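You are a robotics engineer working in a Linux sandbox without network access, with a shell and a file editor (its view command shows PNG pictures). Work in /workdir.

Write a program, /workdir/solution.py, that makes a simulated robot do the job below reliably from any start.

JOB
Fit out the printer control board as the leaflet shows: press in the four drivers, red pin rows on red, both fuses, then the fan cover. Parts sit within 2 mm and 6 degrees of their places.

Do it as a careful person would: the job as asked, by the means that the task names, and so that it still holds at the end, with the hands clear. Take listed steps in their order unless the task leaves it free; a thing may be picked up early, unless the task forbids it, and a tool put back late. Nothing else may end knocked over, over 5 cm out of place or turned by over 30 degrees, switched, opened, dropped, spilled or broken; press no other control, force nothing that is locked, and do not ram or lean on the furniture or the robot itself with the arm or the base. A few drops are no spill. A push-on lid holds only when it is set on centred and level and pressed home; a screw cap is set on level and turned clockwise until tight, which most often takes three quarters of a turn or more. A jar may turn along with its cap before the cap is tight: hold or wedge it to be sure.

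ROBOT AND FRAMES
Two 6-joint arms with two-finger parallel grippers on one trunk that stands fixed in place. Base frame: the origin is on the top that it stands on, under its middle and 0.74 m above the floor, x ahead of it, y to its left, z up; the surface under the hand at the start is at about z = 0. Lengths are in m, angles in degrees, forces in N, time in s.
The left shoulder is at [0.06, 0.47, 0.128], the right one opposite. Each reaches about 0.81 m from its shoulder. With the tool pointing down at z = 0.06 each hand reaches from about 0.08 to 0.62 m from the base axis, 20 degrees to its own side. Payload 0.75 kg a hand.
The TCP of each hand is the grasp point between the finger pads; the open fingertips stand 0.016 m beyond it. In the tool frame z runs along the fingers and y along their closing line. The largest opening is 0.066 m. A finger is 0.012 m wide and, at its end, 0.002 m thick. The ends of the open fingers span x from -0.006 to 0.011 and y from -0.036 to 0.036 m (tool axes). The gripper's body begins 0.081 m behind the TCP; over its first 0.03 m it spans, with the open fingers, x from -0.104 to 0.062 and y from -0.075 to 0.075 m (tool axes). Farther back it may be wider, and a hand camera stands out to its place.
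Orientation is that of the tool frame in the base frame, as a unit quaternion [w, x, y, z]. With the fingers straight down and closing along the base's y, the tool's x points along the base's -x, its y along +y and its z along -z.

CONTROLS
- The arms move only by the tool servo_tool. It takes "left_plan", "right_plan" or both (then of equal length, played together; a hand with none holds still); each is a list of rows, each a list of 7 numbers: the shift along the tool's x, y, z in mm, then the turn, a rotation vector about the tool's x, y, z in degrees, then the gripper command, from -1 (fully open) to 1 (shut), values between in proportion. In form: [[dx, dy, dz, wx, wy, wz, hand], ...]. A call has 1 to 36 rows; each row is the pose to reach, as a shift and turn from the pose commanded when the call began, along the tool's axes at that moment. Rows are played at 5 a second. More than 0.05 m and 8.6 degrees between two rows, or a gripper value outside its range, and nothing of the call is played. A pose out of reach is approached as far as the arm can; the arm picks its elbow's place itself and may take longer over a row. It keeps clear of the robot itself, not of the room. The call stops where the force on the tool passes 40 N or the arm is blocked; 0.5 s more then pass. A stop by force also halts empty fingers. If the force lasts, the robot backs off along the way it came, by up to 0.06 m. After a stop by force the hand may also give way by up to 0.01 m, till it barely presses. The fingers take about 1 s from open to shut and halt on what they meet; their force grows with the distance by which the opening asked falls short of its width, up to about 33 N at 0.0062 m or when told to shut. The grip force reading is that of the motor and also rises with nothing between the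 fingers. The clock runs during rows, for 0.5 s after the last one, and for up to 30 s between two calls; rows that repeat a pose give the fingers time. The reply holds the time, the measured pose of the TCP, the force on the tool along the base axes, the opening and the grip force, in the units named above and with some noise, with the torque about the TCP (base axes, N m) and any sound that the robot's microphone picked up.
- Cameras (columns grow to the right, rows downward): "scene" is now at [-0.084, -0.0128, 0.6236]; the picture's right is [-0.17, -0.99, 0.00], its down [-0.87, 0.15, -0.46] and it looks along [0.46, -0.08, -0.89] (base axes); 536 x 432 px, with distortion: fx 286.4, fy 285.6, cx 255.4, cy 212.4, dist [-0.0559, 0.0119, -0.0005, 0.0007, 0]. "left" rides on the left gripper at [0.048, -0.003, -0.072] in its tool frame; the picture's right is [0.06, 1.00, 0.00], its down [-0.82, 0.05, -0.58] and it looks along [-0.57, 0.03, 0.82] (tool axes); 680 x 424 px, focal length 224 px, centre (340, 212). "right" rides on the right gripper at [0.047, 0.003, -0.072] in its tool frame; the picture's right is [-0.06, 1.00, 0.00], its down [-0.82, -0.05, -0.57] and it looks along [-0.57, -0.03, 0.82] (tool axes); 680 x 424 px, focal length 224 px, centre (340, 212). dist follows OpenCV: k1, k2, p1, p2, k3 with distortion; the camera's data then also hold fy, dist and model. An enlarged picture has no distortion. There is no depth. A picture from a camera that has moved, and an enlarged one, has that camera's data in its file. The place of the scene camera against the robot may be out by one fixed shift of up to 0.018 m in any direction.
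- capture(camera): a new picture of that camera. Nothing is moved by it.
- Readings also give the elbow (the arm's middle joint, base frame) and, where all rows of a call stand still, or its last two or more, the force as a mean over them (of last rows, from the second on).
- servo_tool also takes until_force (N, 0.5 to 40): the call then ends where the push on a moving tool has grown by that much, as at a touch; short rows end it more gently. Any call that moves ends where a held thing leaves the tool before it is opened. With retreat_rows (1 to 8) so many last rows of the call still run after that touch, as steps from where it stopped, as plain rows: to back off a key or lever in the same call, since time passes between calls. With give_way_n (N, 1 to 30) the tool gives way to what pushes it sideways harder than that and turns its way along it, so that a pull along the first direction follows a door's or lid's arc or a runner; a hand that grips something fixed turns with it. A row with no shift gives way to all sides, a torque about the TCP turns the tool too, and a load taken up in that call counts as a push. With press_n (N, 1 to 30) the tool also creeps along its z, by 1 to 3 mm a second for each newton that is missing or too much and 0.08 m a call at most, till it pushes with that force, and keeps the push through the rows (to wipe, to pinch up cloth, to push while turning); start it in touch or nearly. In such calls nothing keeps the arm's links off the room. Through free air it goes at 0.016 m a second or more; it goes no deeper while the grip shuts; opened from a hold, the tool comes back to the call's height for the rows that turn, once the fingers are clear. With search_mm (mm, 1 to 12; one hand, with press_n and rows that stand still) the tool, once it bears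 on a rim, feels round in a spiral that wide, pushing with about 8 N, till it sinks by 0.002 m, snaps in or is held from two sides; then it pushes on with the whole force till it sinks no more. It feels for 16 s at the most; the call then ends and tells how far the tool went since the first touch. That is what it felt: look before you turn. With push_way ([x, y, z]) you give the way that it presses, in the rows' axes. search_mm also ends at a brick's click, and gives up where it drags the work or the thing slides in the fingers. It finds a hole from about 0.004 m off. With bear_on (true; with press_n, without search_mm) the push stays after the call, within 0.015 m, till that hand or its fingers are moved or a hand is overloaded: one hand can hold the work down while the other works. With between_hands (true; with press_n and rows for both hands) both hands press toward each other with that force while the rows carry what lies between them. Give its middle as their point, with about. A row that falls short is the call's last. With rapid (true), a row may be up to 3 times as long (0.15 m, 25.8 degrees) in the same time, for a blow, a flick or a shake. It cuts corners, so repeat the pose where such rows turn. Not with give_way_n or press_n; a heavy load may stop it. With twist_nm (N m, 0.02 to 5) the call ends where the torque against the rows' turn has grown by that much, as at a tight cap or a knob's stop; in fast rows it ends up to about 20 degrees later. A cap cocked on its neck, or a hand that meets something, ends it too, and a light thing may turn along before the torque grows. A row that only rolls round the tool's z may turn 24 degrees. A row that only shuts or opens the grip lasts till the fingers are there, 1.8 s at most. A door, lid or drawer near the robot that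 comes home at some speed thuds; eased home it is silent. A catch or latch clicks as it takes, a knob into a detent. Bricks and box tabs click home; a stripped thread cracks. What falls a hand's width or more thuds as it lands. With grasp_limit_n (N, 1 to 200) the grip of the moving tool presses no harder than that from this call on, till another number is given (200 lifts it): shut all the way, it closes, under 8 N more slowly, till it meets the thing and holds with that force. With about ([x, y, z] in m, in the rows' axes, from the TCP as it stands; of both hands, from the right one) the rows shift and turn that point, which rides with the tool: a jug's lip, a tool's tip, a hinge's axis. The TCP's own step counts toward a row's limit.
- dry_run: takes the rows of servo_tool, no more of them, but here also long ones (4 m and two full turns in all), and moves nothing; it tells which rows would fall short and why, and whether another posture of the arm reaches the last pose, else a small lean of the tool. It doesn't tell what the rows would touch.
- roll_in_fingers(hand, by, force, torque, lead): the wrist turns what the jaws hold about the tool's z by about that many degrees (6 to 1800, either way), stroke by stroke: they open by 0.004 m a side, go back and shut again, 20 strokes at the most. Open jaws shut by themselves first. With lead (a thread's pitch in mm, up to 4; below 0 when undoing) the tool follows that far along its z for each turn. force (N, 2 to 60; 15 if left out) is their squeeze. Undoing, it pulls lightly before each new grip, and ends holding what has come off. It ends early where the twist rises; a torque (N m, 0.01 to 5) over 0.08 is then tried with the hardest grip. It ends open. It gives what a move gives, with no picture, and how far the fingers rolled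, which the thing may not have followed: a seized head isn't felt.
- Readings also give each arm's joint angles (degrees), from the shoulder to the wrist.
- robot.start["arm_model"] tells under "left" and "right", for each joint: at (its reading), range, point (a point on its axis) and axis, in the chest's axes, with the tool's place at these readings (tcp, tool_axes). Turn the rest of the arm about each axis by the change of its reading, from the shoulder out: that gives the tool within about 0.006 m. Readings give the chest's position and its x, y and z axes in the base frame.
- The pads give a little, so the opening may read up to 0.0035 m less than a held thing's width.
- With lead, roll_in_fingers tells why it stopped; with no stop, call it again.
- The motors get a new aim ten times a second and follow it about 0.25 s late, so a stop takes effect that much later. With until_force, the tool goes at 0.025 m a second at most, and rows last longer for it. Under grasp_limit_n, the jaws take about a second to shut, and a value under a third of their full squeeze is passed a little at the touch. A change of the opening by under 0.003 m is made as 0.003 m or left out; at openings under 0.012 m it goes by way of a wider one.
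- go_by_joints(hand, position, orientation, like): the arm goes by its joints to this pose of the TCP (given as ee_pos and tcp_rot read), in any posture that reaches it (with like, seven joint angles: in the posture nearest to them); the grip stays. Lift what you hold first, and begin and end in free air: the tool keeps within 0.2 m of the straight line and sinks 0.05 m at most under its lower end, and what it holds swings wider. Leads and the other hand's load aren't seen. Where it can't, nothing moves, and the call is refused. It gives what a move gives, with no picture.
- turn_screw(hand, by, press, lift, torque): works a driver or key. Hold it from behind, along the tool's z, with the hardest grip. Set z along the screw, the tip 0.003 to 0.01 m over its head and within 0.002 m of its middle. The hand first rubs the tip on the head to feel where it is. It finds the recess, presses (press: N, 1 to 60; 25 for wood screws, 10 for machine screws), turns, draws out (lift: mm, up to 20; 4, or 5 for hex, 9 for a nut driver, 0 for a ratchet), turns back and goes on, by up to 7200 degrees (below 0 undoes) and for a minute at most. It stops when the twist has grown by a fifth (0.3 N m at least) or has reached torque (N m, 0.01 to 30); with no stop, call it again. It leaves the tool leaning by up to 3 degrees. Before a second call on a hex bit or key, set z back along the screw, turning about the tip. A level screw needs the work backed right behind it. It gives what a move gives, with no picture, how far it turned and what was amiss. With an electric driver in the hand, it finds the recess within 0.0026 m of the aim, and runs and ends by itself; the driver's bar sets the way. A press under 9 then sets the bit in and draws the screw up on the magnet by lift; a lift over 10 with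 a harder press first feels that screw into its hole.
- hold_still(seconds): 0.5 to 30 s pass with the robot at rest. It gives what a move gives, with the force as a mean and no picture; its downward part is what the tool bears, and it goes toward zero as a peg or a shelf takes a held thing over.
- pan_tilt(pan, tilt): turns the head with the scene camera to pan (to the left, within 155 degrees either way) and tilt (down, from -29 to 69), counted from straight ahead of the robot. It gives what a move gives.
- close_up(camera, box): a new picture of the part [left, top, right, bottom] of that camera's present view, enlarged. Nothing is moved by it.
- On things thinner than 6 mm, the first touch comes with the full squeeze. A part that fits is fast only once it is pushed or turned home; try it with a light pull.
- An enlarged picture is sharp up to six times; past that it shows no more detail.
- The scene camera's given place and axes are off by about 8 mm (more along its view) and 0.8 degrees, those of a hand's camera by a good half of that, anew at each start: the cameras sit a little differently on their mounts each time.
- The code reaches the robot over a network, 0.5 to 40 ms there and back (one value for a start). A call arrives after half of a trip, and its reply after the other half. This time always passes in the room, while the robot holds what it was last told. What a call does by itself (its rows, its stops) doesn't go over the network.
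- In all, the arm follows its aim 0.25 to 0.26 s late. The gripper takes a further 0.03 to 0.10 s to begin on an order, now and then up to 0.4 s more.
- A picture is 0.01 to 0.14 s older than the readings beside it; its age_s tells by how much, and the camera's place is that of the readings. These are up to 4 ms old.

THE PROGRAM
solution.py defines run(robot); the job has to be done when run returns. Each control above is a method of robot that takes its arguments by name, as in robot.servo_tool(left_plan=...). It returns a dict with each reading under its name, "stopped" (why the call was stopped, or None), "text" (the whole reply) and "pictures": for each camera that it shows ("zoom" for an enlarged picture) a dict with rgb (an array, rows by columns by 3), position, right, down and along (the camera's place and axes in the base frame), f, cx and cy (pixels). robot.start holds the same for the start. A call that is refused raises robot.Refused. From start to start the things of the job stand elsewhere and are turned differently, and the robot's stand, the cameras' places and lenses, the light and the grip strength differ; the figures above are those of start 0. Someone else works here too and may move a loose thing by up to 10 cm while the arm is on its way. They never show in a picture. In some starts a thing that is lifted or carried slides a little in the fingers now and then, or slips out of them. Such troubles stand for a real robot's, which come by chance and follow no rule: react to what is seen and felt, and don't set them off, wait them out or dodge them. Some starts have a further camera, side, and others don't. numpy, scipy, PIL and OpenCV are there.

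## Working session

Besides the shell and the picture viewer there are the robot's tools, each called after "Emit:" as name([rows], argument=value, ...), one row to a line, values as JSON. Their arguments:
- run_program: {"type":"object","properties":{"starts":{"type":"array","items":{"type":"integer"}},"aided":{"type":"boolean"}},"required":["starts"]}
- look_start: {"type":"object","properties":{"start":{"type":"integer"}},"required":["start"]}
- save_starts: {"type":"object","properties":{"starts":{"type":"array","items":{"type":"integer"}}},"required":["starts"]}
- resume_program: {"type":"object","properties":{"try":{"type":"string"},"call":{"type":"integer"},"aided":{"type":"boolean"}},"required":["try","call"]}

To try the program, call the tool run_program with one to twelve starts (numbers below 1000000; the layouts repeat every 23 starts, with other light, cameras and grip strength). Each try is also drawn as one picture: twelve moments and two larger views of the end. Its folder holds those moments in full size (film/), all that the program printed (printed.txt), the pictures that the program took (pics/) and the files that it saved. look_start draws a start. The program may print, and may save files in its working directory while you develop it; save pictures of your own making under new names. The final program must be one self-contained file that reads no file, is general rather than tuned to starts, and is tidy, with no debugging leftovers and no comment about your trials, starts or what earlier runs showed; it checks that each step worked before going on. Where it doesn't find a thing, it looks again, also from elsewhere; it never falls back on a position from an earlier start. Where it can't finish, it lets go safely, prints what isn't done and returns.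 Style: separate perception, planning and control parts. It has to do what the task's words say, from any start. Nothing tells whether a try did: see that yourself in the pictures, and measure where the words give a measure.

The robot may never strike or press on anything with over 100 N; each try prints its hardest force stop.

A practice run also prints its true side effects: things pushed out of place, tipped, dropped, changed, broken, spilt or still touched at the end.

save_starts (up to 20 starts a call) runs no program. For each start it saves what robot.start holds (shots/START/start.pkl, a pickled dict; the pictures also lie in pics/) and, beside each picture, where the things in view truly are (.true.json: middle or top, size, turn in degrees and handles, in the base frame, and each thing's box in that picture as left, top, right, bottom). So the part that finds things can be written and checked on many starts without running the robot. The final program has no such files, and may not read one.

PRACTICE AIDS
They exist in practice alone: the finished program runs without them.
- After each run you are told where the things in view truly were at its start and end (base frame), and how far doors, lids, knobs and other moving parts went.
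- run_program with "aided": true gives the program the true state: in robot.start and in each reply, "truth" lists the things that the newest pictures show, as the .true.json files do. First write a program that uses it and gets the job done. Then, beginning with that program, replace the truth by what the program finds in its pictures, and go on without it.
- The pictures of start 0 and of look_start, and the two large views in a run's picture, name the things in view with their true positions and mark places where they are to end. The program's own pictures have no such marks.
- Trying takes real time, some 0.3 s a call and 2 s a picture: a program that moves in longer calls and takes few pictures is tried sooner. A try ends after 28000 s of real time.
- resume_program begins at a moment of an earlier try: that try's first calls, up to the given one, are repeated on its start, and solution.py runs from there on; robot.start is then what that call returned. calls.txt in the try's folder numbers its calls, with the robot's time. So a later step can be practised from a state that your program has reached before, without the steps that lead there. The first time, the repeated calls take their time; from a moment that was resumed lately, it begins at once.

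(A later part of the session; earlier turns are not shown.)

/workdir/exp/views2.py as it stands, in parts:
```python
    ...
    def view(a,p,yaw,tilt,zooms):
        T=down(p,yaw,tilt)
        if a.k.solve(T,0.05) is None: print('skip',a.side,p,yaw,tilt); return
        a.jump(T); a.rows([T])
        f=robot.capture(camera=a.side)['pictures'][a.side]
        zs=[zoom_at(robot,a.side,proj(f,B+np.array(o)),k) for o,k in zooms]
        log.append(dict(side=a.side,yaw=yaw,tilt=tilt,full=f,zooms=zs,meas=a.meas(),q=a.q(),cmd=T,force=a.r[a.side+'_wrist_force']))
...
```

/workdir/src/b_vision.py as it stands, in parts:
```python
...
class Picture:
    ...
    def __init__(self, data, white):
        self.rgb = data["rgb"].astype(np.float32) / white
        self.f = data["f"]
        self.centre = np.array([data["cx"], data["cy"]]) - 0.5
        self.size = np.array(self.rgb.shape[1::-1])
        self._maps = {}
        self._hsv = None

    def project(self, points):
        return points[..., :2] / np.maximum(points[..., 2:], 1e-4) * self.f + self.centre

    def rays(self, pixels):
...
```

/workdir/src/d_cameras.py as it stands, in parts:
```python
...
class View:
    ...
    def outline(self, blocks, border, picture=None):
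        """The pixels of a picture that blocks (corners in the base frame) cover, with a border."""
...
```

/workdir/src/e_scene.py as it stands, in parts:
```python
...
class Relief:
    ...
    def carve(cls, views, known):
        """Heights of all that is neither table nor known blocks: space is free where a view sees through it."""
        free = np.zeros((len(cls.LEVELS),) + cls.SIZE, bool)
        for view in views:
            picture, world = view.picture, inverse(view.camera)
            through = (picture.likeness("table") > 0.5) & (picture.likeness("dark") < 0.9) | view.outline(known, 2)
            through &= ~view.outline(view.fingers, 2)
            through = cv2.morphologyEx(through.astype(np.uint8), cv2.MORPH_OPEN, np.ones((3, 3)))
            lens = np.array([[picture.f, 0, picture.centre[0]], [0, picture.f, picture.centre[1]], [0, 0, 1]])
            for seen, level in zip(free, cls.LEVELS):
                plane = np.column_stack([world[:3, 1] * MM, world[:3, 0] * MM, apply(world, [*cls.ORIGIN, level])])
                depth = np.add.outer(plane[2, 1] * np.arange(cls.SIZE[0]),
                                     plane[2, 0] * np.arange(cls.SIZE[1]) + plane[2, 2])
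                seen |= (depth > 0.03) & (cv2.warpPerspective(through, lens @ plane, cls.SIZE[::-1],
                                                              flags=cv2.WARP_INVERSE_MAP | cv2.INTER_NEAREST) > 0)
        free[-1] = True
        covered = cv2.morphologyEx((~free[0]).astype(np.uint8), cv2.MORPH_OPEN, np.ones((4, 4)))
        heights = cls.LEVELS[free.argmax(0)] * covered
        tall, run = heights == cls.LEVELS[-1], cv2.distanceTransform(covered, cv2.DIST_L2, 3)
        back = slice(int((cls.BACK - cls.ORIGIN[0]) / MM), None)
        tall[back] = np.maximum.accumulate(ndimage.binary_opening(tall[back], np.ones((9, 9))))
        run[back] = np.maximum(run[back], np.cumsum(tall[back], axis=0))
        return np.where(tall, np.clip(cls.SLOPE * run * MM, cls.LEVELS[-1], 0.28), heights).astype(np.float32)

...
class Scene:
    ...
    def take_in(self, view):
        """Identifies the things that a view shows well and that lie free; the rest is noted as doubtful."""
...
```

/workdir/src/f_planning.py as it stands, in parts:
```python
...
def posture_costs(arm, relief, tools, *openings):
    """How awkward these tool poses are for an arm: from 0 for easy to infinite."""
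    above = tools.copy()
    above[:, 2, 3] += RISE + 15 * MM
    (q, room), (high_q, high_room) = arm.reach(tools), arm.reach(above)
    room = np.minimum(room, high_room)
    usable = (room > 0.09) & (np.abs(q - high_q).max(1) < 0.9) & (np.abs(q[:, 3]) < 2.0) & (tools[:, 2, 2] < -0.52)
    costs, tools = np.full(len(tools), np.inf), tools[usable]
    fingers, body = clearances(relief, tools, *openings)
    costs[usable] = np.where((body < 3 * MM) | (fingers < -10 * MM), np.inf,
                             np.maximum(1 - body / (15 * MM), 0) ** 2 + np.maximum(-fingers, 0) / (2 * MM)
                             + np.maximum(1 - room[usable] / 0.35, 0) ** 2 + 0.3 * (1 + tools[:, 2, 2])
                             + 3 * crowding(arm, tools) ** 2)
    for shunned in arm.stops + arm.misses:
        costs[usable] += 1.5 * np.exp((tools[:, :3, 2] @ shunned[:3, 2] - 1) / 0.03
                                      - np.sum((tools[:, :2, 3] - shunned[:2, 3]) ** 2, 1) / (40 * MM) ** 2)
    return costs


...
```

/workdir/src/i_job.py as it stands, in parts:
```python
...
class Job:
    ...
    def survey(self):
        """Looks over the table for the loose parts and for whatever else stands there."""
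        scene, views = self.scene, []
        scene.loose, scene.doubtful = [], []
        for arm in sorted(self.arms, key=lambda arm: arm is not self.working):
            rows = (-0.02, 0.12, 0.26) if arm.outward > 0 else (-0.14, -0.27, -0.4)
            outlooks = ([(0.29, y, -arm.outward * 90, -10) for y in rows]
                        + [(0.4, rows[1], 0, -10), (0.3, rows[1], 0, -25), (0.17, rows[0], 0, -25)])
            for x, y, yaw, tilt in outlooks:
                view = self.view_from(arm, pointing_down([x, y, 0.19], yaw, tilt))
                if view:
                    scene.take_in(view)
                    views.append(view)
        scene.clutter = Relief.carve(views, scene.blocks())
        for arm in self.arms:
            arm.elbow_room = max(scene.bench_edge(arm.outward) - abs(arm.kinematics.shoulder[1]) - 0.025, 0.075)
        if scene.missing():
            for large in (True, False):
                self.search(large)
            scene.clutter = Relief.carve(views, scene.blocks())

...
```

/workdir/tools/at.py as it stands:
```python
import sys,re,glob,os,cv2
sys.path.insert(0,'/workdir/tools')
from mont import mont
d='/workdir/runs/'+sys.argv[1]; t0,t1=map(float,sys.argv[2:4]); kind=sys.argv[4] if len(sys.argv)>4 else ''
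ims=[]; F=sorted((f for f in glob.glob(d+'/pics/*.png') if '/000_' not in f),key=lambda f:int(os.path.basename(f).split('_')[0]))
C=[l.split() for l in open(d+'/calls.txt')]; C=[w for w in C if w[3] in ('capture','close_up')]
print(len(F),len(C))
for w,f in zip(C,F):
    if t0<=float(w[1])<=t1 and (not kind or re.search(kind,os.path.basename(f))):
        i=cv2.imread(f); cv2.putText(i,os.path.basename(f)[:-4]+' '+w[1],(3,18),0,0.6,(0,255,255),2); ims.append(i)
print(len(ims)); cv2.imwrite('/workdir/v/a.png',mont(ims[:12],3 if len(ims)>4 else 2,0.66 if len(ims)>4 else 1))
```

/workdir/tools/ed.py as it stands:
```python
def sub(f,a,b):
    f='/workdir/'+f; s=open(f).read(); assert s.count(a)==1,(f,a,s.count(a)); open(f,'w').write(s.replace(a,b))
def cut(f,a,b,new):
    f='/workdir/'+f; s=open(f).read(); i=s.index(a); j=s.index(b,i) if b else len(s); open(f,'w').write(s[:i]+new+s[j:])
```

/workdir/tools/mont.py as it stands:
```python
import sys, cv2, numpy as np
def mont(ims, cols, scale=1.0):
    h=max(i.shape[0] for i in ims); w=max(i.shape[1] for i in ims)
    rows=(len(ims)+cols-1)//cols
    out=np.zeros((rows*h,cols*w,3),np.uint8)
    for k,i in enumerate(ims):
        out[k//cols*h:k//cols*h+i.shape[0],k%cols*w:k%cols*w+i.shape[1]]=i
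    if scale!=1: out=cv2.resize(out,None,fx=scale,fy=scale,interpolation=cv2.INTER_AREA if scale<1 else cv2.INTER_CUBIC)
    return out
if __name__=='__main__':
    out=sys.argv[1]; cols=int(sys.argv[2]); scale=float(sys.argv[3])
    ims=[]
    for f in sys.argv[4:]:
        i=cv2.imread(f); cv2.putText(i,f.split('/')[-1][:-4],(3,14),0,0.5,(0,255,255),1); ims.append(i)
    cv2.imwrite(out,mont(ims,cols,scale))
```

Emit:
run_program(starts=[100,101,102,103,104,105,106,107,108,109,110,111])

```text
start 100: the program ran to its end; ended at 1518 s after 986 calls; force stops 0; side effects: none; picture: runs/051_start100/film.png
truly, at the start (base frame, m): white motor driver middle [0.34, -0.32, 0.008], turned -102.0 degrees; white motor driver middle [0.136, -0.319, 0.008], turned 4.0 degrees; purple motor driver middle [0.197, -0.324, 0.008], turned 8.0 degrees; green motor driver middle [0.329, -0.229, 0.008], turned -83.0 degrees; red blade fuse middle [0.131, -0.24, 0.002], turned 20.0 degrees; blue blade fuse middle [0.173, -0.079, 0.002], turned 66.0 degrees; fan cover middle [0.248, 0.12, 0.024], turned 160.0 degrees; yellow air duct middle [0.364, 0.181, 0.011], turned -90.0 degrees; green air duct middle [0.42, 0.191, 0.011], turned -90.0 degrees; fuse holder middle [0.235, -0.248, 0.006], turned -90.0 degrees; fan shroud middle [0.39, 0.26, 0.023], turned -90.0 degrees; carriage front plate middle [0.27, 0.275, 0.014], turned -90.0 degrees; control board leaflet middle [0.606, -0.146, 0.133], turned -85.0 degrees; hot end middle [0.403, 0.325, 0.011], turned -90.0 degrees
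truly, at the end (base frame, m): red blade fuse middle [0.276, -0.035, 0.022], turned 90.0 degrees; fan cover middle [0.328, -0.08, 0.034], turned -90.0 degrees; carriage back plate middle [0.31, 0.465, 0.027], turned -90.0 degrees; wheel spacer middle [0.217, 0.399, 0.005], turned 90.0 degrees; wheel spacer middle [0.217, 0.443, 0.005], turned 90.0 degrees; wheel spacer middle [0.217, 0.487, 0.005], turned 90.0 degrees; wheel spacer middle [0.217, 0.531, 0.005], turned 90.0 degrees; carriage front plate middle [0.27, 0.276, 0.014], turned -89.0 degrees; hot end clamp middle [0.425, 0.39, 0.013], turned -90.0 degrees; hot end middle [0.403, 0.325, 0.011], turned -90.0 degrees; hot end fan middle [0.425, 0.465, 0.005], turned -90.0 degrees; fuse holder middle [0.235, -0.248, 0.006], turned -90.0 degrees; fan shroud middle [0.39, 0.26, 0.023], turned -90.0 degrees; fan guard middle [0.425, 0.537, 0.004], turned -90.0 degrees; yellow air duct middle [0.364, 0.181, 0.011], turned -90.0 degrees; green air duct middle [0.42, 0.191, 0.011], turned -90.0 degrees
Looking again: the fan cover is not where it was
All parts are pressed home.

start 101: the program did not end by itself; ended at 233 s after 169 calls; force stops 0; side effects: driver is still touched; picture: runs/051_start101/film.png
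truly, at the start (base frame, m): white motor driver middle [0.111, -0.152, 0.008], turned 112.0 degrees; white motor driver middle [0.412, -0.282, 0.008], turned 27.0 degrees; purple motor driver middle [0.209, -0.152, 0.008], turned -50.0 degrees; green motor driver middle [0.304, -0.397, 0.008], turned -35.0 degrees; red blade fuse middle [0.172, -0.076, 0.002], turned -58.0 degrees; blue blade fuse middle [0.331, 0.041, 0.002], turned -94.0 degrees; fan cover middle [0.177, 0.049, 0.024], turned -6.0 degrees; fan guard middle [0.425, 0.487, 0.004], turned -90.0 degrees; hot end fan middle [0.425, 0.415, 0.005], turned -90.0 degrees; thumb nut middle [0.39, 0.55, 0.007], turned 90.0 degrees; carriage back plate middle [0.31, 0.415, 0.027], turned -90.0 degrees; thumb nut middle [0.337, 0.55, 0.007], turned 90.0 degrees; print head leaflet middle [0.619, 0.415, 0.133], turned -90.0 degrees; hot end clamp middle [0.425, 0.34, 0.013], turned -90.0 degrees; thumb nut middle [0.39, 0.606, 0.007], turned 90.0 degrees; carriage wheel middle [0.281, 0.55, 0.005], turned 90.0 degrees
truly, at the end (base frame, m): white motor driver middle [0.403, -0.382, 0.058], turned -91.0 degrees; white motor driver middle [0.412, -0.282, 0.008], turned 27.0 degrees; purple motor driver middle [0.209, -0.152, 0.008], turned -50.0 degrees; green motor driver middle [0.304, -0.397, 0.008], turned -35.0 degrees; red blade fuse middle [0.172, -0.076, 0.002], turned -58.0 degrees; blue blade fuse middle [0.331, 0.041, 0.002], turned -94.0 degrees; fan cover middle [0.177, 0.049, 0.024], turned -6.0 degrees; carriage back plate middle [0.31, 0.415, 0.027], turned -90.0 degrees; wheel spacer middle [0.217, 0.437, 0.005], turned 90.0 degrees; wheel spacer middle [0.217, 0.393, 0.005], turned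 90.0 degrees; fuse holder middle [0.235, -0.298, 0.006], turned -90.0 degrees; wheel spacer middle [0.217, 0.481, 0.005], turned 90.0 degrees; wheel spacer middle [0.217, 0.349, 0.005], turned 90.0 degrees; carriage wheel middle [0.281, 0.55, 0.005], turned 90.0 degrees; carriage wheel middle [0.225, 0.55, 0.005], turned 90.0 degrees; thumb nut middle [0.337, 0.55, 0.007], turned 90.0 degrees

start 102: the program ran to its end; ended at 3101 s after 1815 calls; force stops 0; side effects: none; picture: runs/051_start102/film.png
truly, at the start (base frame, m): white motor driver middle [0.442, -0.047, 0.008], turned -154.0 degrees; white motor driver middle [0.091, -0.104, 0.008], turned -89.0 degrees; purple motor driver middle [0.432, -0.178, 0.008], turned -142.0 degrees; green motor driver middle [0.423, -0.25, 0.008], turned 101.0 degrees; red blade fuse middle [0.342, -0.147, 0.002], turned -28.0 degrees; blue blade fuse middle [0.265, -0.316, 0.002], turned 152.0 degrees; fan cover middle [0.248, 0.071, 0.029], turned 48.0 degrees; yellow air duct middle [0.364, 0.231, 0.011], turned -90.0 degrees; green air duct middle [0.42, 0.241, 0.011], turned -90.0 degrees; control board leaflet middle [0.598, -0.039, 0.133], turned -88.0 degrees; fuse holder middle [0.235, -0.198, 0.006], turned -90.0 degrees; fan shroud middle [0.39, 0.31, 0.023], turned -90.0 degrees; carriage front plate middle [0.27, 0.325, 0.014], turned -90.0 degrees; hot end middle [0.403, 0.375, 0.011], turned -90.0 degrees; hot end clamp middle [0.425, 0.44, 0.013], turned -90.0 degrees
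truly, at the end (base frame, m): white motor driver middle [0.328, 0.018, 0.025], turned -90.0 degrees; white motor driver middle [0.328, -0.014, 0.025], turned -90.0 degrees; purple motor driver middle [0.328, -0.046, 0.025], turned -90.0 degrees; green motor driver middle [0.328, -0.078, 0.025], turned -90.0 degrees; red blade fuse middle [0.276, 0.015, 0.022], turned 90.0 degrees; blue blade fuse middle [0.276, -0.025, 0.022], turned 90.0 degrees; fan cover middle [0.328, -0.03, 0.034], turned 90.0 degrees; wheel spacer middle [0.217, 0.449, 0.005], turned 90.0 degrees; carriage front plate middle [0.27, 0.325, 0.014], turned -90.0 degrees; wheel spacer middle [0.217, 0.493, 0.005], turned 90.0 degrees; carriage back plate middle [0.31, 0.515, 0.027], turned -90.0 degrees; hot end middle [0.403, 0.375, 0.011], turned -90.0 degrees; wheel spacer middle [0.217, 0.537, 0.005], turned 90.0 degrees; hot end clamp middle [0.425, 0.44, 0.013], turned -90.0 degrees; fan shroud middle [0.39, 0.31, 0.023], turned -90.0 degrees; wheel spacer middle [0.217, 0.581, 0.005], turned 90.0 degrees
Looking again: the red fuse is not where it was
Looking again: the red fuse was not found
Looking again: the red fuse was not found
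Looking again: the red fuse was not found
All parts are pressed home.

start 103: the program ran to its end; ended at 1511 s after 979 calls; force stops 0; side effects: none; picture: runs/051_start103/film.png
truly, at the start (base frame, m): white motor driver middle [0.443, 0.037, 0.008], turned -15.0 degrees; white motor driver middle [0.332, -0.248, 0.008], turned 2.0 degrees; purple motor driver middle [0.18, -0.122, 0.008], turned -105.0 degrees; green motor driver middle [0.312, -0.16, 0.008], turned -14.0 degrees; red blade fuse middle [0.421, -0.217, 0.002], turned -106.0 degrees; blue blade fuse middle [0.205, -0.056, 0.002], turned 33.0 degrees; fan cover middle [0.129, 0.017, 0.024], turned -105.0 degrees; fuse holder middle [0.235, -0.148, 0.006], turned -90.0 degrees; yellow air duct middle [0.364, 0.281, 0.011], turned -90.0 degrees; control board leaflet middle [0.597, 0.115, 0.133], turned -86.0 degrees; green air duct middle [0.42, 0.291, 0.011], turned -90.0 degrees; fan shroud middle [0.39, 0.36, 0.023], turned -90.0 degrees; carriage front plate middle [0.27, 0.375, 0.014], turned -90.0 degrees; hot end middle [0.403, 0.425, 0.011], turned -90.0 degrees; hot end clamp middle [0.425, 0.49, 0.013], turned -90.0 degrees
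truly, at the end (base frame, m): white motor driver middle [0.328, 0.036, 0.025], turned -90.0 degrees; white motor driver middle [0.328, 0.068, 0.025], turned -90.0 degrees; purple motor driver middle [0.328, 0.004, 0.025], turned -90.0 degrees; green motor driver middle [0.328, -0.028, 0.025], turned -90.0 degrees; red blade fuse middle [0.276, 0.065, 0.022], turned -90.0 degrees; blue blade fuse middle [0.276, 0.025, 0.022], turned 90.0 degrees; fan cover middle [0.328, 0.02, 0.034], turned -90.0 degrees; carriage front plate middle [0.27, 0.375, 0.014], turned -90.0 degrees; wheel spacer middle [0.217, 0.499, 0.005], turned 90.0 degrees; fan shroud middle [0.39, 0.36, 0.023], turned -90.0 degrees; hot end middle [0.403, 0.425, 0.011], turned -90.0 degrees; wheel spacer middle [0.217, 0.543, 0.005], turned 90.0 degrees; carriage back plate middle [0.31, 0.565, 0.027], turned -90.0 degrees; yellow air duct middle [0.364, 0.281, 0.011], turned -90.0 degrees; hot end clamp middle [0.425, 0.49, 0.013], turned -90.0 degrees; wheel spacer middle [0.217, 0.587, 0.005], turned 90.0 degrees
Looking again: the white driver is not where it was
All parts are pressed home.

start 104: the program ran to its end; ended at 1392 s after 900 calls; force stops 0; side effects: none; picture: runs/051_start104/film.png
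truly, at the start (base frame, m): white motor driver middle [0.316, -0.26, 0.008], turned 131.0 degrees; white motor driver middle [0.138, -0.076, 0.008], turned 77.0 degrees; purple motor driver middle [0.458, -0.179, 0.008], turned -154.0 degrees; green motor driver middle [0.065, -0.12, 0.008], turned -178.0 degrees; red blade fuse middle [0.477, -0.111, 0.002], turned -79.0 degrees; blue blade fuse middle [0.181, -0.211, 0.002], turned -152.0 degrees; fan cover middle [0.271, 0.048, 0.029], turned 29.0 degrees; yellow air duct middle [0.364, 0.231, 0.011], turned -90.0 degrees; green air duct middle [0.42, 0.241, 0.011], turned -90.0 degrees; fan shroud middle [0.39, 0.31, 0.023], turned -90.0 degrees; fuse holder middle [0.235, -0.198, 0.006], turned -90.0 degrees; control board leaflet middle [0.612, -0.084, 0.133], turned -90.0 degrees; carriage front plate middle [0.27, 0.325, 0.014], turned -90.0 degrees; hot end middle [0.403, 0.375, 0.011], turned -90.0 degrees; hot end clamp middle [0.425, 0.44, 0.013], turned -90.0 degrees
truly, at the end (base frame, m): white motor driver middle [0.328, 0.018, 0.025], turned -91.0 degrees; white motor driver middle [0.328, -0.014, 0.025], turned -90.0 degrees; purple motor driver middle [0.328, -0.046, 0.025], turned -90.0 degrees; green motor driver middle [0.328, -0.078, 0.025], turned -90.0 degrees; red blade fuse middle [0.276, 0.015, 0.022], turned 90.0 degrees; blue blade fuse middle [0.276, -0.025, 0.022], turned 90.0 degrees; fan cover middle [0.328, -0.03, 0.034], turned -90.0 degrees; wheel spacer middle [0.217, 0.449, 0.005], turned 90.0 degrees; carriage back plate middle [0.31, 0.515, 0.027], turned -90.0 degrees; wheel spacer middle [0.217, 0.493, 0.005], turned 90.0 degrees; carriage front plate middle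 [0.27, 0.325, 0.014], turned -90.0 degrees; wheel spacer middle [0.217, 0.537, 0.005], turned 90.0 degrees; hot end middle [0.403, 0.375, 0.011], turned -90.0 degrees; hot end clamp middle [0.425, 0.44, 0.013], turned -90.0 degrees; fan shroud middle [0.39, 0.31, 0.023], turned -90.0 degrees; wheel spacer middle [0.217, 0.581, 0.005], turned 90.0 degrees
All parts are pressed home.

start 105: the program ran to its end; ended at 1916 s after 1182 calls; force stops 0; side effects: none; picture: runs/051_start105/film.png
truly, at the start (base frame, m): white motor driver middle [0.425, -0.146, 0.008], turned -34.0 degrees; white motor driver middle [0.363, -0.191, 0.008], turned 135.0 degrees; purple motor driver middle [0.18, 0.008, 0.008], turned 2.0 degrees; green motor driver middle [0.416, -0.085, 0.008], turned 71.0 degrees; red blade fuse middle [0.175, -0.055, 0.002], turned -49.0 degrees; blue blade fuse middle [0.249, 0.123, 0.002], turned 62.0 degrees; fan cover middle [0.419, 0.032, 0.024], turned 131.0 degrees; yellow air duct middle [0.364, 0.231, 0.011], turned -90.0 degrees; green air duct middle [0.42, 0.241, 0.011], turned -90.0 degrees; fuse holder middle [0.235, -0.198, 0.006], turned -90.0 degrees; fan shroud middle [0.39, 0.31, 0.023], turned -90.0 degrees; control board leaflet middle [0.623, -0.024, 0.133], turned -91.0 degrees; carriage front plate middle [0.27, 0.325, 0.014], turned -90.0 degrees; hot end middle [0.403, 0.375, 0.011], turned -90.0 degrees; hot end clamp middle [0.425, 0.44, 0.013], turned -90.0 degrees; wheel spacer middle [0.217, 0.449, 0.005], turned 90.0 degrees
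truly, at the end (base frame, m): white motor driver middle [0.328, -0.014, 0.025], turned -89.0 degrees; white motor driver middle [0.328, 0.018, 0.025], turned -90.0 degrees; purple motor driver middle [0.328, -0.046, 0.025], turned -90.0 degrees; green motor driver middle [0.328, -0.078, 0.025], turned -90.0 degrees; red blade fuse middle [0.276, 0.015, 0.022], turned 90.0 degrees; blue blade fuse middle [0.276, -0.025, 0.022], turned 90.0 degrees; fan cover middle [0.328, -0.03, 0.034], turned -90.0 degrees; wheel spacer middle [0.217, 0.449, 0.005], turned 90.0 degrees; carriage front plate middle [0.27, 0.325, 0.014], turned -90.0 degrees; wheel spacer middle [0.217, 0.493, 0.005], turned 90.0 degrees; carriage back plate middle [0.31, 0.515, 0.027], turned -90.0 degrees; hot end middle [0.403, 0.375, 0.011], turned -90.0 degrees; wheel spacer middle [0.217, 0.537, 0.005], turned 90.0 degrees; hot end clamp middle [0.425, 0.44, 0.013], turned -90.0 degrees; fan shroud middle [0.39, 0.31, 0.023], turned -90.0 degrees; wheel spacer middle [0.217, 0.581, 0.005], turned 90.0 degrees
Looking again: the fan cover is not in the fingers
Looking again: the right arm stopped: stopped in row 1 (left hand): the held thing left the tool; the commanded pose is now the measured one
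Looking again: the left arm stopped: stopped in row 8 (left hand): the held thing left the tool; the commanded pose is now the measured one
Looking again: the left arm stopped: stopped in row 7 (left hand): the held thing left the tool; the commanded pose is now the measured one
All parts are pressed home.

start 106: the program ran to its end; ended at 1525 s after 987 calls; force stops 0; side effects: none; picture: runs/051_start106/film.png
truly, at the start (base frame, m): white motor driver middle [0.279, -0.215, 0.008], turned 95.0 degrees; white motor driver middle [0.425, -0.19, 0.008], turned 66.0 degrees; purple motor driver middle [0.326, 0.165, 0.008], turned 35.0 degrees; green motor driver middle [0.42, -0.073, 0.008], turned -56.0 degrees; red blade fuse middle [0.183, -0.073, 0.002], turned 162.0 degrees; blue blade fuse middle [0.431, 0.092, 0.002], turned -48.0 degrees; fan cover middle [0.128, 0.133, 0.024], turned -66.0 degrees; yellow air duct middle [0.364, 0.281, 0.011], turned -90.0 degrees; fuse holder middle [0.235, -0.148, 0.006], turned -90.0 degrees; green air duct middle [0.42, 0.291, 0.011], turned -90.0 degrees; fan shroud middle [0.39, 0.36, 0.023], turned -90.0 degrees; control board leaflet middle [0.608, -0.034, 0.133], turned -88.0 degrees; carriage front plate middle [0.27, 0.375, 0.014], turned -90.0 degrees; hot end middle [0.403, 0.425, 0.011], turned -90.0 degrees; hot end clamp middle [0.425, 0.49, 0.013], turned -90.0 degrees
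truly, at the end (base frame, m): red blade fuse middle [0.276, 0.065, 0.022], turned -90.0 degrees; blue blade fuse middle [0.276, 0.025, 0.023], turned 90.0 degrees; fan cover middle [0.328, 0.02, 0.034], turned 90.0 degrees; carriage front plate middle [0.27, 0.375, 0.014], turned -90.0 degrees; fan shroud middle [0.39, 0.36, 0.023], turned -90.0 degrees; hot end middle [0.403, 0.425, 0.011], turned -90.0 degrees; carriage back plate middle [0.31, 0.565, 0.027], turned -90.0 degrees; yellow air duct middle [0.364, 0.281, 0.011], turned -90.0 degrees; hot end clamp middle [0.425, 0.49, 0.013], turned -90.0 degrees; green air duct middle [0.42, 0.291, 0.011], turned -90.0 degrees; hot end fan middle [0.425, 0.565, 0.005], turned -90.0 degrees; fan guard middle [0.425, 0.637, 0.004], turned -90.0 degrees; fuse holder middle [0.235, -0.148, 0.006], turned -90.0 degrees; carriage wheel middle [0.281, 0.7, 0.005], turned 90.0 degrees; carriage wheel middle [0.225, 0.7, 0.005], turned 90.0 degrees; thumb nut middle [0.337, 0.7, 0.007], turned 90.0 degrees
All parts are pressed home.

start 107: the program ran to its end; ended at 1749 s after 1121 calls; force stops 0; side effects: none; picture: runs/051_start107/film.png
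truly, at the start (base frame, m): white motor driver middle [0.085, -0.079, 0.008], turned -68.0 degrees; white motor driver middle [0.189, 0.098, 0.008], turned 112.0 degrees; purple motor driver middle [0.431, 0.014, 0.008], turned -170.0 degrees; green motor driver middle [0.238, -0.263, 0.008], turned -72.0 degrees; red blade fuse middle [0.328, -0.175, 0.002], turned -99.0 degrees; blue blade fuse middle [0.174, -0.014, 0.002], turned -10.0 degrees; fan cover middle [0.304, 0.179, 0.024], turned -7.0 degrees; yellow air duct middle [0.364, 0.281, 0.011], turned -90.0 degrees; green air duct middle [0.42, 0.291, 0.011], turned -90.0 degrees; fuse holder middle [0.235, -0.148, 0.006], turned -90.0 degrees; fan shroud middle [0.39, 0.36, 0.023], turned -90.0 degrees; control board leaflet middle [0.578, -0.083, 0.133], turned -87.0 degrees; carriage front plate middle [0.27, 0.375, 0.014], turned -90.0 degrees; hot end middle [0.403, 0.425, 0.011], turned -90.0 degrees; hot end clamp middle [0.425, 0.49, 0.013], turned -90.0 degrees; wheel spacer middle [0.217, 0.499, 0.005], turned 90.0 degrees
truly, at the end (base frame, m): red blade fuse middle [0.276, 0.065, 0.023], turned 90.0 degrees; blue blade fuse middle [0.276, 0.025, 0.022], turned 90.0 degrees; fan cover middle [0.328, 0.02, 0.034], turned 90.0 degrees; carriage front plate middle [0.27, 0.375, 0.014], turned -90.0 degrees; wheel spacer middle [0.217, 0.499, 0.005], turned 90.0 degrees; fan shroud middle [0.39, 0.36, 0.023], turned -90.0 degrees; hot end middle [0.403, 0.425, 0.011], turned -90.0 degrees; wheel spacer middle [0.217, 0.543, 0.005], turned 90.0 degrees; carriage back plate middle [0.31, 0.565, 0.027], turned -90.0 degrees; yellow air duct middle [0.364, 0.281, 0.011], turned -90.0 degrees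; hot end clamp middle [0.425, 0.49, 0.013], turned -90.0 degrees; wheel spacer middle [0.217, 0.587, 0.005], turned 90.0 degrees; green air duct middle [0.42, 0.291, 0.011], turned -90.0 degrees; hot end fan middle [0.425, 0.565, 0.005], turned -90.0 degrees; wheel spacer middle [0.217, 0.631, 0.005], turned 90.0 degrees; fan guard middle [0.425, 0.637, 0.004], turned -90.0 degrees
Looking again: the red fuse is not where it was
All parts are pressed home.

start 108: the program ran to its end; ended at 1522 s after 1010 calls; force stops 0; side effects: none; picture: runs/051_start108/film.png
truly, at the start (base frame, m): white motor driver middle [0.176, -0.151, 0.008], turned 96.0 degrees; white motor driver middle [0.326, -0.183, 0.008], turned 49.0 degrees; purple motor driver middle [0.197, -0.036, 0.008], turned -135.0 degrees; green motor driver middle [0.392, -0.094, 0.008], turned -134.0 degrees; red blade fuse middle [0.216, 0.141, 0.002], turned -121.0 degrees; blue blade fuse middle [0.416, -0.152, 0.002], turned -83.0 degrees; fan cover middle [0.401, 0.163, 0.024], turned 166.0 degrees; fuse holder middle [0.235, -0.148, 0.006], turned -90.0 degrees; yellow air duct middle [0.364, 0.281, 0.011], turned -90.0 degrees; green air duct middle [0.42, 0.291, 0.011], turned -90.0 degrees; fan shroud middle [0.39, 0.36, 0.023], turned -90.0 degrees; carriage front plate middle [0.27, 0.375, 0.014], turned -90.0 degrees; hot end middle [0.403, 0.425, 0.011], turned -90.0 degrees; hot end clamp middle [0.425, 0.49, 0.013], turned -90.0 degrees; control board leaflet middle [0.622, 0.022, 0.133], turned -89.0 degrees; wheel spacer middle [0.217, 0.499, 0.005], turned 90.0 degrees
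truly, at the end (base frame, m): white motor driver middle [0.328, 0.068, 0.025], turned -91.0 degrees; white motor driver middle [0.328, 0.036, 0.025], turned -90.0 degrees; purple motor driver middle [0.328, 0.004, 0.025], turned -90.0 degrees; green motor driver middle [0.328, -0.028, 0.025], turned -90.0 degrees; red blade fuse middle [0.276, 0.065, 0.022], turned -90.0 degrees; blue blade fuse middle [0.276, 0.025, 0.023], turned 90.0 degrees; fan cover middle [0.328, 0.02, 0.034], turned 90.0 degrees; carriage front plate middle [0.27, 0.375, 0.014], turned -90.0 degrees; wheel spacer middle [0.217, 0.499, 0.005], turned 90.0 degrees; fan shroud middle [0.39, 0.36, 0.023], turned -90.0 degrees; hot end middle [0.403, 0.425, 0.011], turned -90.0 degrees; wheel spacer middle [0.217, 0.543, 0.005], turned 90.0 degrees; carriage back plate middle [0.31, 0.565, 0.027], turned -90.0 degrees; hot end clamp middle [0.425, 0.49, 0.013], turned -90.0 degrees; yellow air duct middle [0.364, 0.281, 0.011], turned -90.0 degrees; wheel spacer middle [0.217, 0.587, 0.005], turned 90.0 degrees
All parts are pressed home.

start 109: the program ran to its end; ended at 3168 s after 1812 calls; force stops 0; side effects: none; picture: runs/051_start109/film.png
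truly, at the start (base frame, m): white motor driver middle [0.44, -0.105, 0.008], turned -72.0 degrees; purple motor driver middle [0.432, -0.032, 0.008], turned -136.0 degrees; green motor driver middle [0.308, -0.265, 0.008], turned 13.0 degrees; blue blade fuse middle [0.314, -0.165, 0.002], turned -23.0 degrees; fan cover middle [0.358, 0.131, 0.024], turned 1.0 degrees; yellow air duct middle [0.364, 0.231, 0.011], turned -90.0 degrees; green air duct middle [0.42, 0.241, 0.011], turned -90.0 degrees; fan shroud middle [0.39, 0.31, 0.023], turned -90.0 degrees; fuse holder middle [0.235, -0.198, 0.006], turned -90.0 degrees; carriage front plate middle [0.27, 0.325, 0.014], turned -90.0 degrees; hot end middle [0.403, 0.375, 0.011], turned -90.0 degrees; control board leaflet middle [0.602, -0.09, 0.133], turned -83.0 degrees; hot end clamp middle [0.425, 0.44, 0.013], turned -90.0 degrees; carriage back plate middle [0.31, 0.515, 0.027], turned -90.0 degrees; hot end fan middle [0.425, 0.515, 0.005], turned -90.0 degrees; print head leaflet middle [0.619, 0.515, 0.133], turned -90.0 degrees
truly, at the end (base frame, m): white motor driver middle [0.328, 0.018, 0.025], turned -91.0 degrees; white motor driver middle [0.328, -0.014, 0.025], turned -89.0 degrees; purple motor driver middle [0.328, -0.046, 0.025], turned -90.0 degrees; green motor driver middle [0.328, -0.078, 0.025], turned -90.0 degrees; red blade fuse middle [0.283, 0.169, 0.002], turned 69.0 degrees; blue blade fuse middle [0.314, -0.165, 0.002], turned -23.0 degrees; fan cover middle [0.155, 0.189, 0.024], turned 110.0 degrees; carriage front plate middle [0.27, 0.325, 0.014], turned -90.0 degrees; carriage back plate middle [0.31, 0.515, 0.027], turned -90.0 degrees; hot end middle [0.403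, 0.375, 0.011], turned -90.0 degrees; fan shroud middle [0.39, 0.31, 0.023], turned -90.0 degrees; hot end fan middle [0.425, 0.515, 0.005], turned -90.0 degrees; fuse holder middle [0.235, -0.198, 0.006], turned -90.0 degrees; fan guard middle [0.425, 0.587, 0.004], turned -90.0 degrees; print head leaflet middle [0.619, 0.515, 0.133], turned -90.0 degrees
Looking again: the red fuse is not where it was
Looking again: the red fuse was not found
Looking again: the red fuse is not where it was
Looking again: the red fuse is not where it was
Looking again: the red fuse is not where it was
Looking again: the red fuse was not found
Looking again: the red fuse does not go in
Not done: 10 A fuse, 15 A fuse, fan cover

start 110: the program ran to its end; ended at 2048 s after 1317 calls; force stops 0; side effects: none; picture: runs/051_start110/film.png
truly, at the start (base frame, m): white motor driver middle [0.452, -0.094, 0.008], turned 179.0 degrees; white motor driver middle [0.069, -0.205, 0.008], turned 129.0 degrees; purple motor driver middle [0.294, -0.184, 0.008], turned -83.0 degrees; green motor driver middle [0.419, -0.194, 0.008], turned 43.0 degrees; red blade fuse middle [0.113, -0.11, 0.002], turned -113.0 degrees; blue blade fuse middle [0.223, -0.342, 0.002], turned 151.0 degrees; fan cover middle [0.362, 0.084, 0.024], turned 149.0 degrees; fuse holder middle [0.235, -0.198, 0.006], turned -90.0 degrees; yellow air duct middle [0.364, 0.231, 0.011], turned -90.0 degrees; green air duct middle [0.42, 0.241, 0.011], turned -90.0 degrees; fan shroud middle [0.39, 0.31, 0.023], turned -90.0 degrees; carriage front plate middle [0.27, 0.325, 0.014], turned -90.0 degrees; control board leaflet middle [0.615, -0.031, 0.133], turned -89.0 degrees; hot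 end middle [0.403, 0.375, 0.011], turned -90.0 degrees
truly, at the end (base frame, m): white motor driver middle [0.328, 0.018, 0.025], turned -90.0 degrees; white motor driver middle [0.328, -0.014, 0.025], turned -91.0 degrees; purple motor driver middle [0.328, -0.046, 0.025], turned -90.0 degrees; green motor driver middle [0.328, -0.078, 0.025], turned -89.0 degrees; red blade fuse middle [0.276, 0.015, 0.022], turned -90.0 degrees; fan cover middle [0.328, -0.03, 0.034], turned -90.0 degrees; wheel spacer middle [0.217, 0.449, 0.005], turned 90.0 degrees; carriage front plate middle [0.27, 0.325, 0.014], turned -90.0 degrees; wheel spacer middle [0.217, 0.493, 0.005], turned 90.0 degrees; carriage back plate middle [0.31, 0.515, 0.027], turned -90.0 degrees; wheel spacer middle [0.217, 0.537, 0.005], turned 90.0 degrees; hot end middle [0.403, 0.375, 0.011], turned -90.0 degrees; hot end clamp middle [0.425, 0.44, 0.013], turned -90.0 degrees; fan shroud middle [0.39, 0.31, 0.023], turned -90.0 degrees; wheel spacer middle [0.217, 0.581, 0.005], turned 90.0 degrees; hot end fan middle [0.425, 0.515, 0.005], turned -90.0 degrees
Looking again: the red fuse is not where it was
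Looking again: the blue fuse is not where it was
Looking again: the right arm stopped: stopped in row 8 (right hand): the held thing left the tool; the commanded pose is now the measured one
All parts are pressed home.

start 111: the program ran to its end; ended at 1680 s after 1103 calls; force stops 0; side effects: none; picture: runs/051_start111/film.png
truly, at the start (base frame, m): white motor driver middle [0.132, -0.199, 0.008], turned -67.0 degrees; white motor driver middle [0.173, -0.03, 0.008], turned 116.0 degrees; purple motor driver middle [0.174, -0.144, 0.008], turned -20.0 degrees; green motor driver middle [0.314, -0.216, 0.008], turned -86.0 degrees; red blade fuse middle [0.181, 0.056, 0.002], turned 63.0 degrees; blue blade fuse middle [0.19, -0.185, 0.002], turned -36.0 degrees; fan cover middle [0.369, 0.153, 0.024], turned 9.0 degrees; yellow air duct middle [0.364, 0.231, 0.011], turned -90.0 degrees; green air duct middle [0.42, 0.241, 0.011], turned -90.0 degrees; fuse holder middle [0.235, -0.198, 0.006], turned -90.0 degrees; control board leaflet middle [0.619, -0.03, 0.133], turned -90.0 degrees; fan shroud middle [0.39, 0.31, 0.023], turned -90.0 degrees; carriage front plate middle [0.27, 0.325, 0.014], turned -90.0 degrees; hot end middle [0.403, 0.375, 0.011], turned -90.0 degrees; hot end clamp middle [0.425, 0.44, 0.013], turned -90.0 degrees
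truly, at the end (base frame, m): white motor driver middle [0.328, -0.014, 0.025], turned -90.0 degrees; white motor driver middle [0.328, 0.018, 0.025], turned -90.0 degrees; purple motor driver middle [0.328, -0.046, 0.025], turned -90.0 degrees; green motor driver middle [0.328, -0.078, 0.025], turned -90.0 degrees; red blade fuse middle [0.276, 0.015, 0.022], turned 90.0 degrees; blue blade fuse middle [0.276, -0.025, 0.023], turned 91.0 degrees; fan cover middle [0.328, -0.03, 0.034], turned -90.0 degrees; carriage front plate middle [0.27, 0.325, 0.014], turned -90.0 degrees; carriage back plate middle [0.31, 0.515, 0.027], turned -90.0 degrees; hot end middle [0.403, 0.375, 0.011], turned -90.0 degrees; hot end clamp middle [0.425, 0.44, 0.013], turned -90.0 degrees; fan shroud middle [0.39, 0.31, 0.023], turned -90.0 degrees; hot end fan middle [0.425, 0.515, 0.005], turned -90.0 degrees; yellow air duct middle [0.364, 0.231, 0.011], turned -90.0 degrees; fuse holder middle [0.235, -0.198, 0.006], turned -90.0 degrees; carriage wheel middle [0.281, 0.65, 0.005], turned 90.0 degrees
Looking again: the blue fuse is not where it was
All parts are pressed home.
```

```bash
cd /workdir; d=runs/051_start101; ls -la --time-style=full-iso $d | cut -c20-; cat $d/printed.txt; tail -8 $d/calls.txt | cut -c1-200; ls -la --time-style=full-iso $d/pics | tail -3 | cut -c20-; for s in 100 102 103 111; do ls -la --time-style=full-iso runs/051_start$s/calls.txt runs/051_start$s/solution.py| cut -c30-; done; free -m; nproc; dmesg 2>/dev/null | tail -3; df -h /workdir | tail -1
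```

```text
t agent    4096 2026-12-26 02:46:32.132219117 +0000 .
t agent    4096 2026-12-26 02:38:34.020204334 +0000 ..
t agent    3491 1970-01-01 00:00:00.000000000 +0000 calls.txt
t agent    4096 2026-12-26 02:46:30.568219069 +0000 film
t agent 1353276 1970-01-01 00:00:00.000000000 +0000 film.png
t agent    4096 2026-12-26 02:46:13.000218525 +0000 pics
t agent       0 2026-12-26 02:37:57.087577202 +0000 printed.txt
t agent  111597 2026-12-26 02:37:56.805993847 +0000 solution.py
162 222.0 s servo_tool
163 223.4 s servo_tool
164 225.5 s servo_tool
165 225.6 s capture
166 225.6 s close_up
167 232.7 s servo_tool
168 232.8 s capture
169 232.8 s close_up
agent 391475 1970-01-01 00:00:00.000000000 +0000 195_right.png
agent    199 1970-01-01 00:00:00.000000000 +0000 196_zoom.json
agent 379818 1970-01-01 00:00:00.000000000 +0000 196_zoom.png
74 1970-01-01 00:00:00.000000000 +0000 runs/051_start100/calls.txt
97 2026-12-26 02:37:57.209753340 +0000 runs/051_start100/solution.py
30 1970-01-01 00:00:00.000000000 +0000 runs/051_start102/calls.txt
97 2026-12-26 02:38:32.567262285 +0000 runs/051_start102/solution.py
40 1970-01-01 00:00:00.000000000 +0000 runs/051_start103/calls.txt
97 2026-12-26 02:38:31.331487166 +0000 runs/051_start103/solution.py
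24 1970-01-01 00:00:00.000000000 +0000 runs/051_start111/calls.txt
97 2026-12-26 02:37:56.050778727 +0000 runs/051_start111/solution.py
               total        used        free      shared  buff/cache   available
Mem:            3984         404        3399          13         447        3580
Swap:              0           0           0
2
/dev/vda        252G   16G   66G  20% /
```

View /workdir/runs/051_start109/film.png

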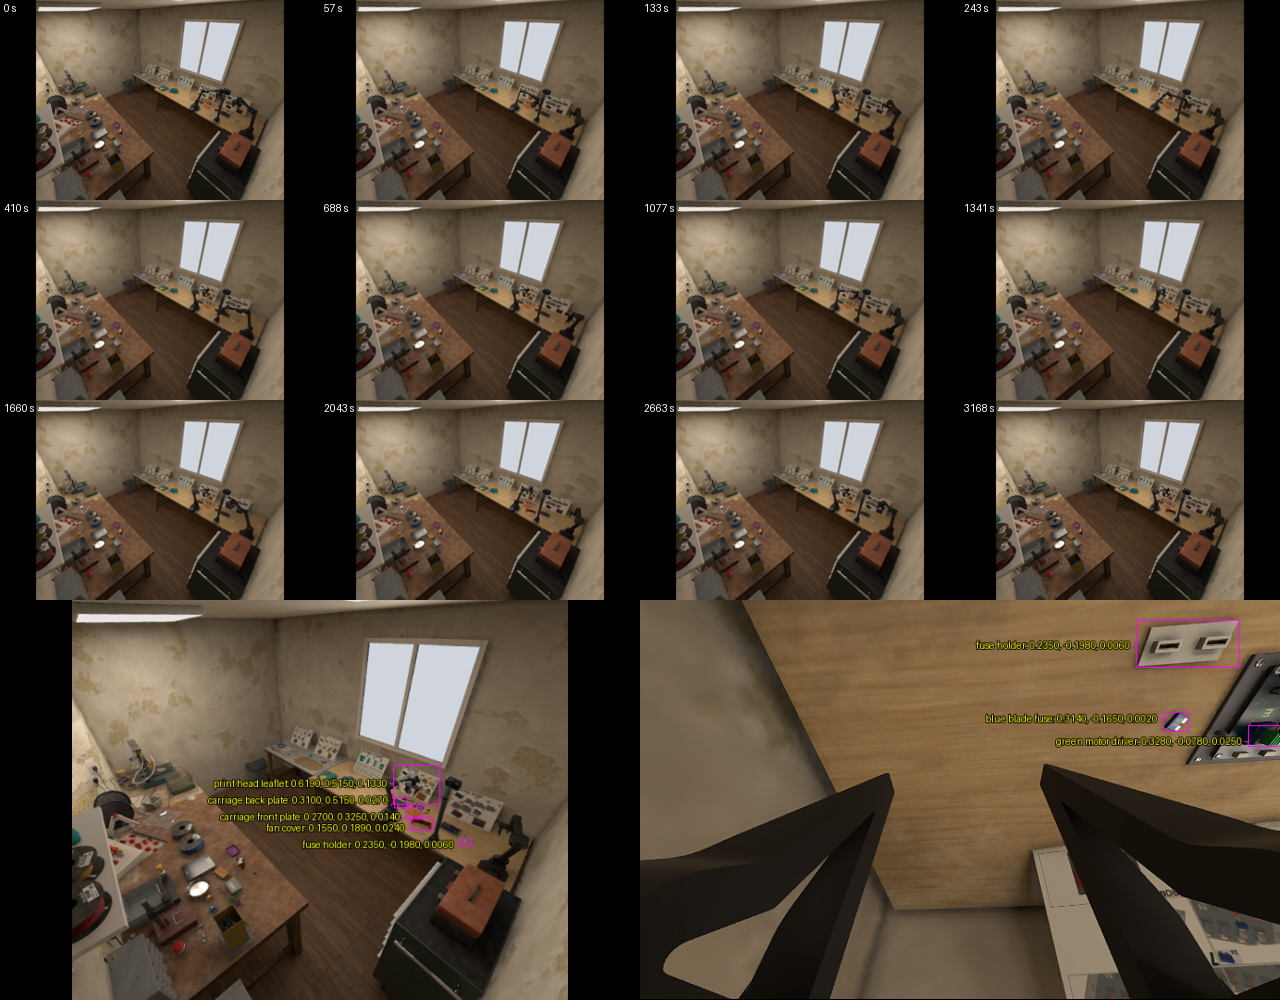

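```bash
cd /workdir; cat > /tmp/e4.py <<'E'
exec(open('/workdir/tools/ed.py').read())
sub('src/f_planning.py','''    """How awkward these tool poses are for an arm: from 0 for easy to infinite."""
''','''    """How awkward these tool poses are for an arm: from 0 for easy to infinite."""
    if len(tools) > 3000:
        return np.concatenate([posture_costs(arm, relief, half, *openings) for half in np.array_split(tools, 2)])
''')
sub('src/b_vision.py','''        self.size = np.array(self.rgb.shape[1::-1])
        self._maps = {}
        self._hsv = None
''','''        self.size = np.array(self.rgb.shape[1::-1])
        self.forget()

    def forget(self):
        """Frees the maps that were worked out from the picture."""
        self._maps, self._hsv = {}, None
''')
sub('src/e_scene.py','''            through &= ~view.outline(view.fingers, 2)
''','''            through &= ~view.outline(view.fingers, 2)
            picture.forget()
''')
sub('src/i_job.py','''                    scene.take_in(view)
''','''                    scene.take_in(view)
                    view.picture.forget()
''')
E
python3 /tmp/e4.py; python3 dev/mem.py | head -7; python3 - <<'E'
import sys
for s in (109,102,107,110,111):
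    C=[l.split() for l in open(f'/workdir/runs/051_start{s}/calls.txt')]
    seq=''.join({'servo_tool':'s','capture':'C','close_up':'z'}.get(w[3],'?') for w in C)
    import re
    print(s,[C[m.start()][1] for m in re.finditer('CzzzS'.replace('S','s'),seq)])
E
```

```text
import 96
scene 105
relief peak MB 21 rss 125 cpu 0.0
driver X peak MB 70 rss 179 cpu 10.0
driver Z peak MB 70 rss 179 cpu 9.9
10 A fuse peak MB 62 rss 179 cpu 5.1
fan cover peak MB 62 rss 179 cpu 5.5
109 ['98.3', '107.7', '243.6', '250.3', '287.3', '315.2', '506.9', '514.2', '543.2', '567.9', '712.2', '718.4', '742.3', '767.4', '897.7', '902.9', '920.0', '924.4', '949.7', '974.8', '1011.6', '1018.3', '1055.6', '1608.4', '2916.5', '3010.1', '3015.9', '3033.2', '3039.5', '3055.9', '3059.8', '3075.8', '3080.8', '3099.8', '3105.7', '3119.0', '3124.5']
102 ['219.0', '225.8', '251.3', '277.0', '474.7', '482.6', '516.9', '543.8', '753.6', '761.3', '783.1', '808.4', '928.1', '938.0', '959.0', '983.3', '1077.1', '1084.1', '1114.2', '1125.1', '2633.4', '2782.9', '2787.5', '2822.2', '2852.5', '2874.2', '2911.1', '2915.9', '2941.6', '2970.2', '2992.9', '3026.8', '3034.0', '3065.5', '3090.2']
107 ['106.7', '224.0', '232.5', '266.2', '289.8', '488.1', '493.4', '520.1', '544.6', '666.1', '673.3', '706.2', '730.2', '852.9', '860.5', '879.8', '888.9', '919.9', '946.1', '998.8', '1007.1', '1020.4', '1024.6', '1076.5', '1230.8', '1291.0', '1298.2', '1311.8', '1322.7', '1352.6', '1385.1', '1409.3', '1507.1', '1512.2', '1549.1', '1579.4', '1603.0', '1683.3', '1688.8', '1710.8', '1735.1']
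110 ['108.7', '114.5', '269.0', '278.3', '313.8', '340.1', '556.5', '568.7', '597.9', '624.4', '741.5', '747.5', '777.4', '799.8', '966.2', '974.3', '996.5', '1020.2', '1109.4', '1114.7', '1142.2', '1233.8', '1239.9', '1252.4', '1457.9', '1463.8', '1477.5', '1484.1', '1502.1', '1509.5', '1520.9', '1527.3', '1552.1', '1581.3', '1605.0', '1706.0', '1710.6', '1737.8', '1768.1', '1792.2', '1975.7', '1980.1', '2013.0', '2036.1']
111 ['92.9', '105.3', '122.1', '229.5', '240.2', '270.7', '296.3', '442.8', '450.0', '471.9', '481.2', '512.4', '536.5', '668.6', '676.8', '702.4', '726.7', '832.4', '842.8', '868.1', '891.2', '967.1', '973.7', '999.4', '1032.8', '1056.5', '1148.8', '1155.4', '1226.7', '1352.0', '1360.8', '1375.1', '1380.5', '1403.5', '1440.8', '1463.9', '1496.1', '1519.2', '1604.1', '1609.7', '1640.5', '1668.3']
```

```bash
cd /workdir; python3 tools/at.py 051_start109 995 1058 zoom
```

```text
928 928
12
```

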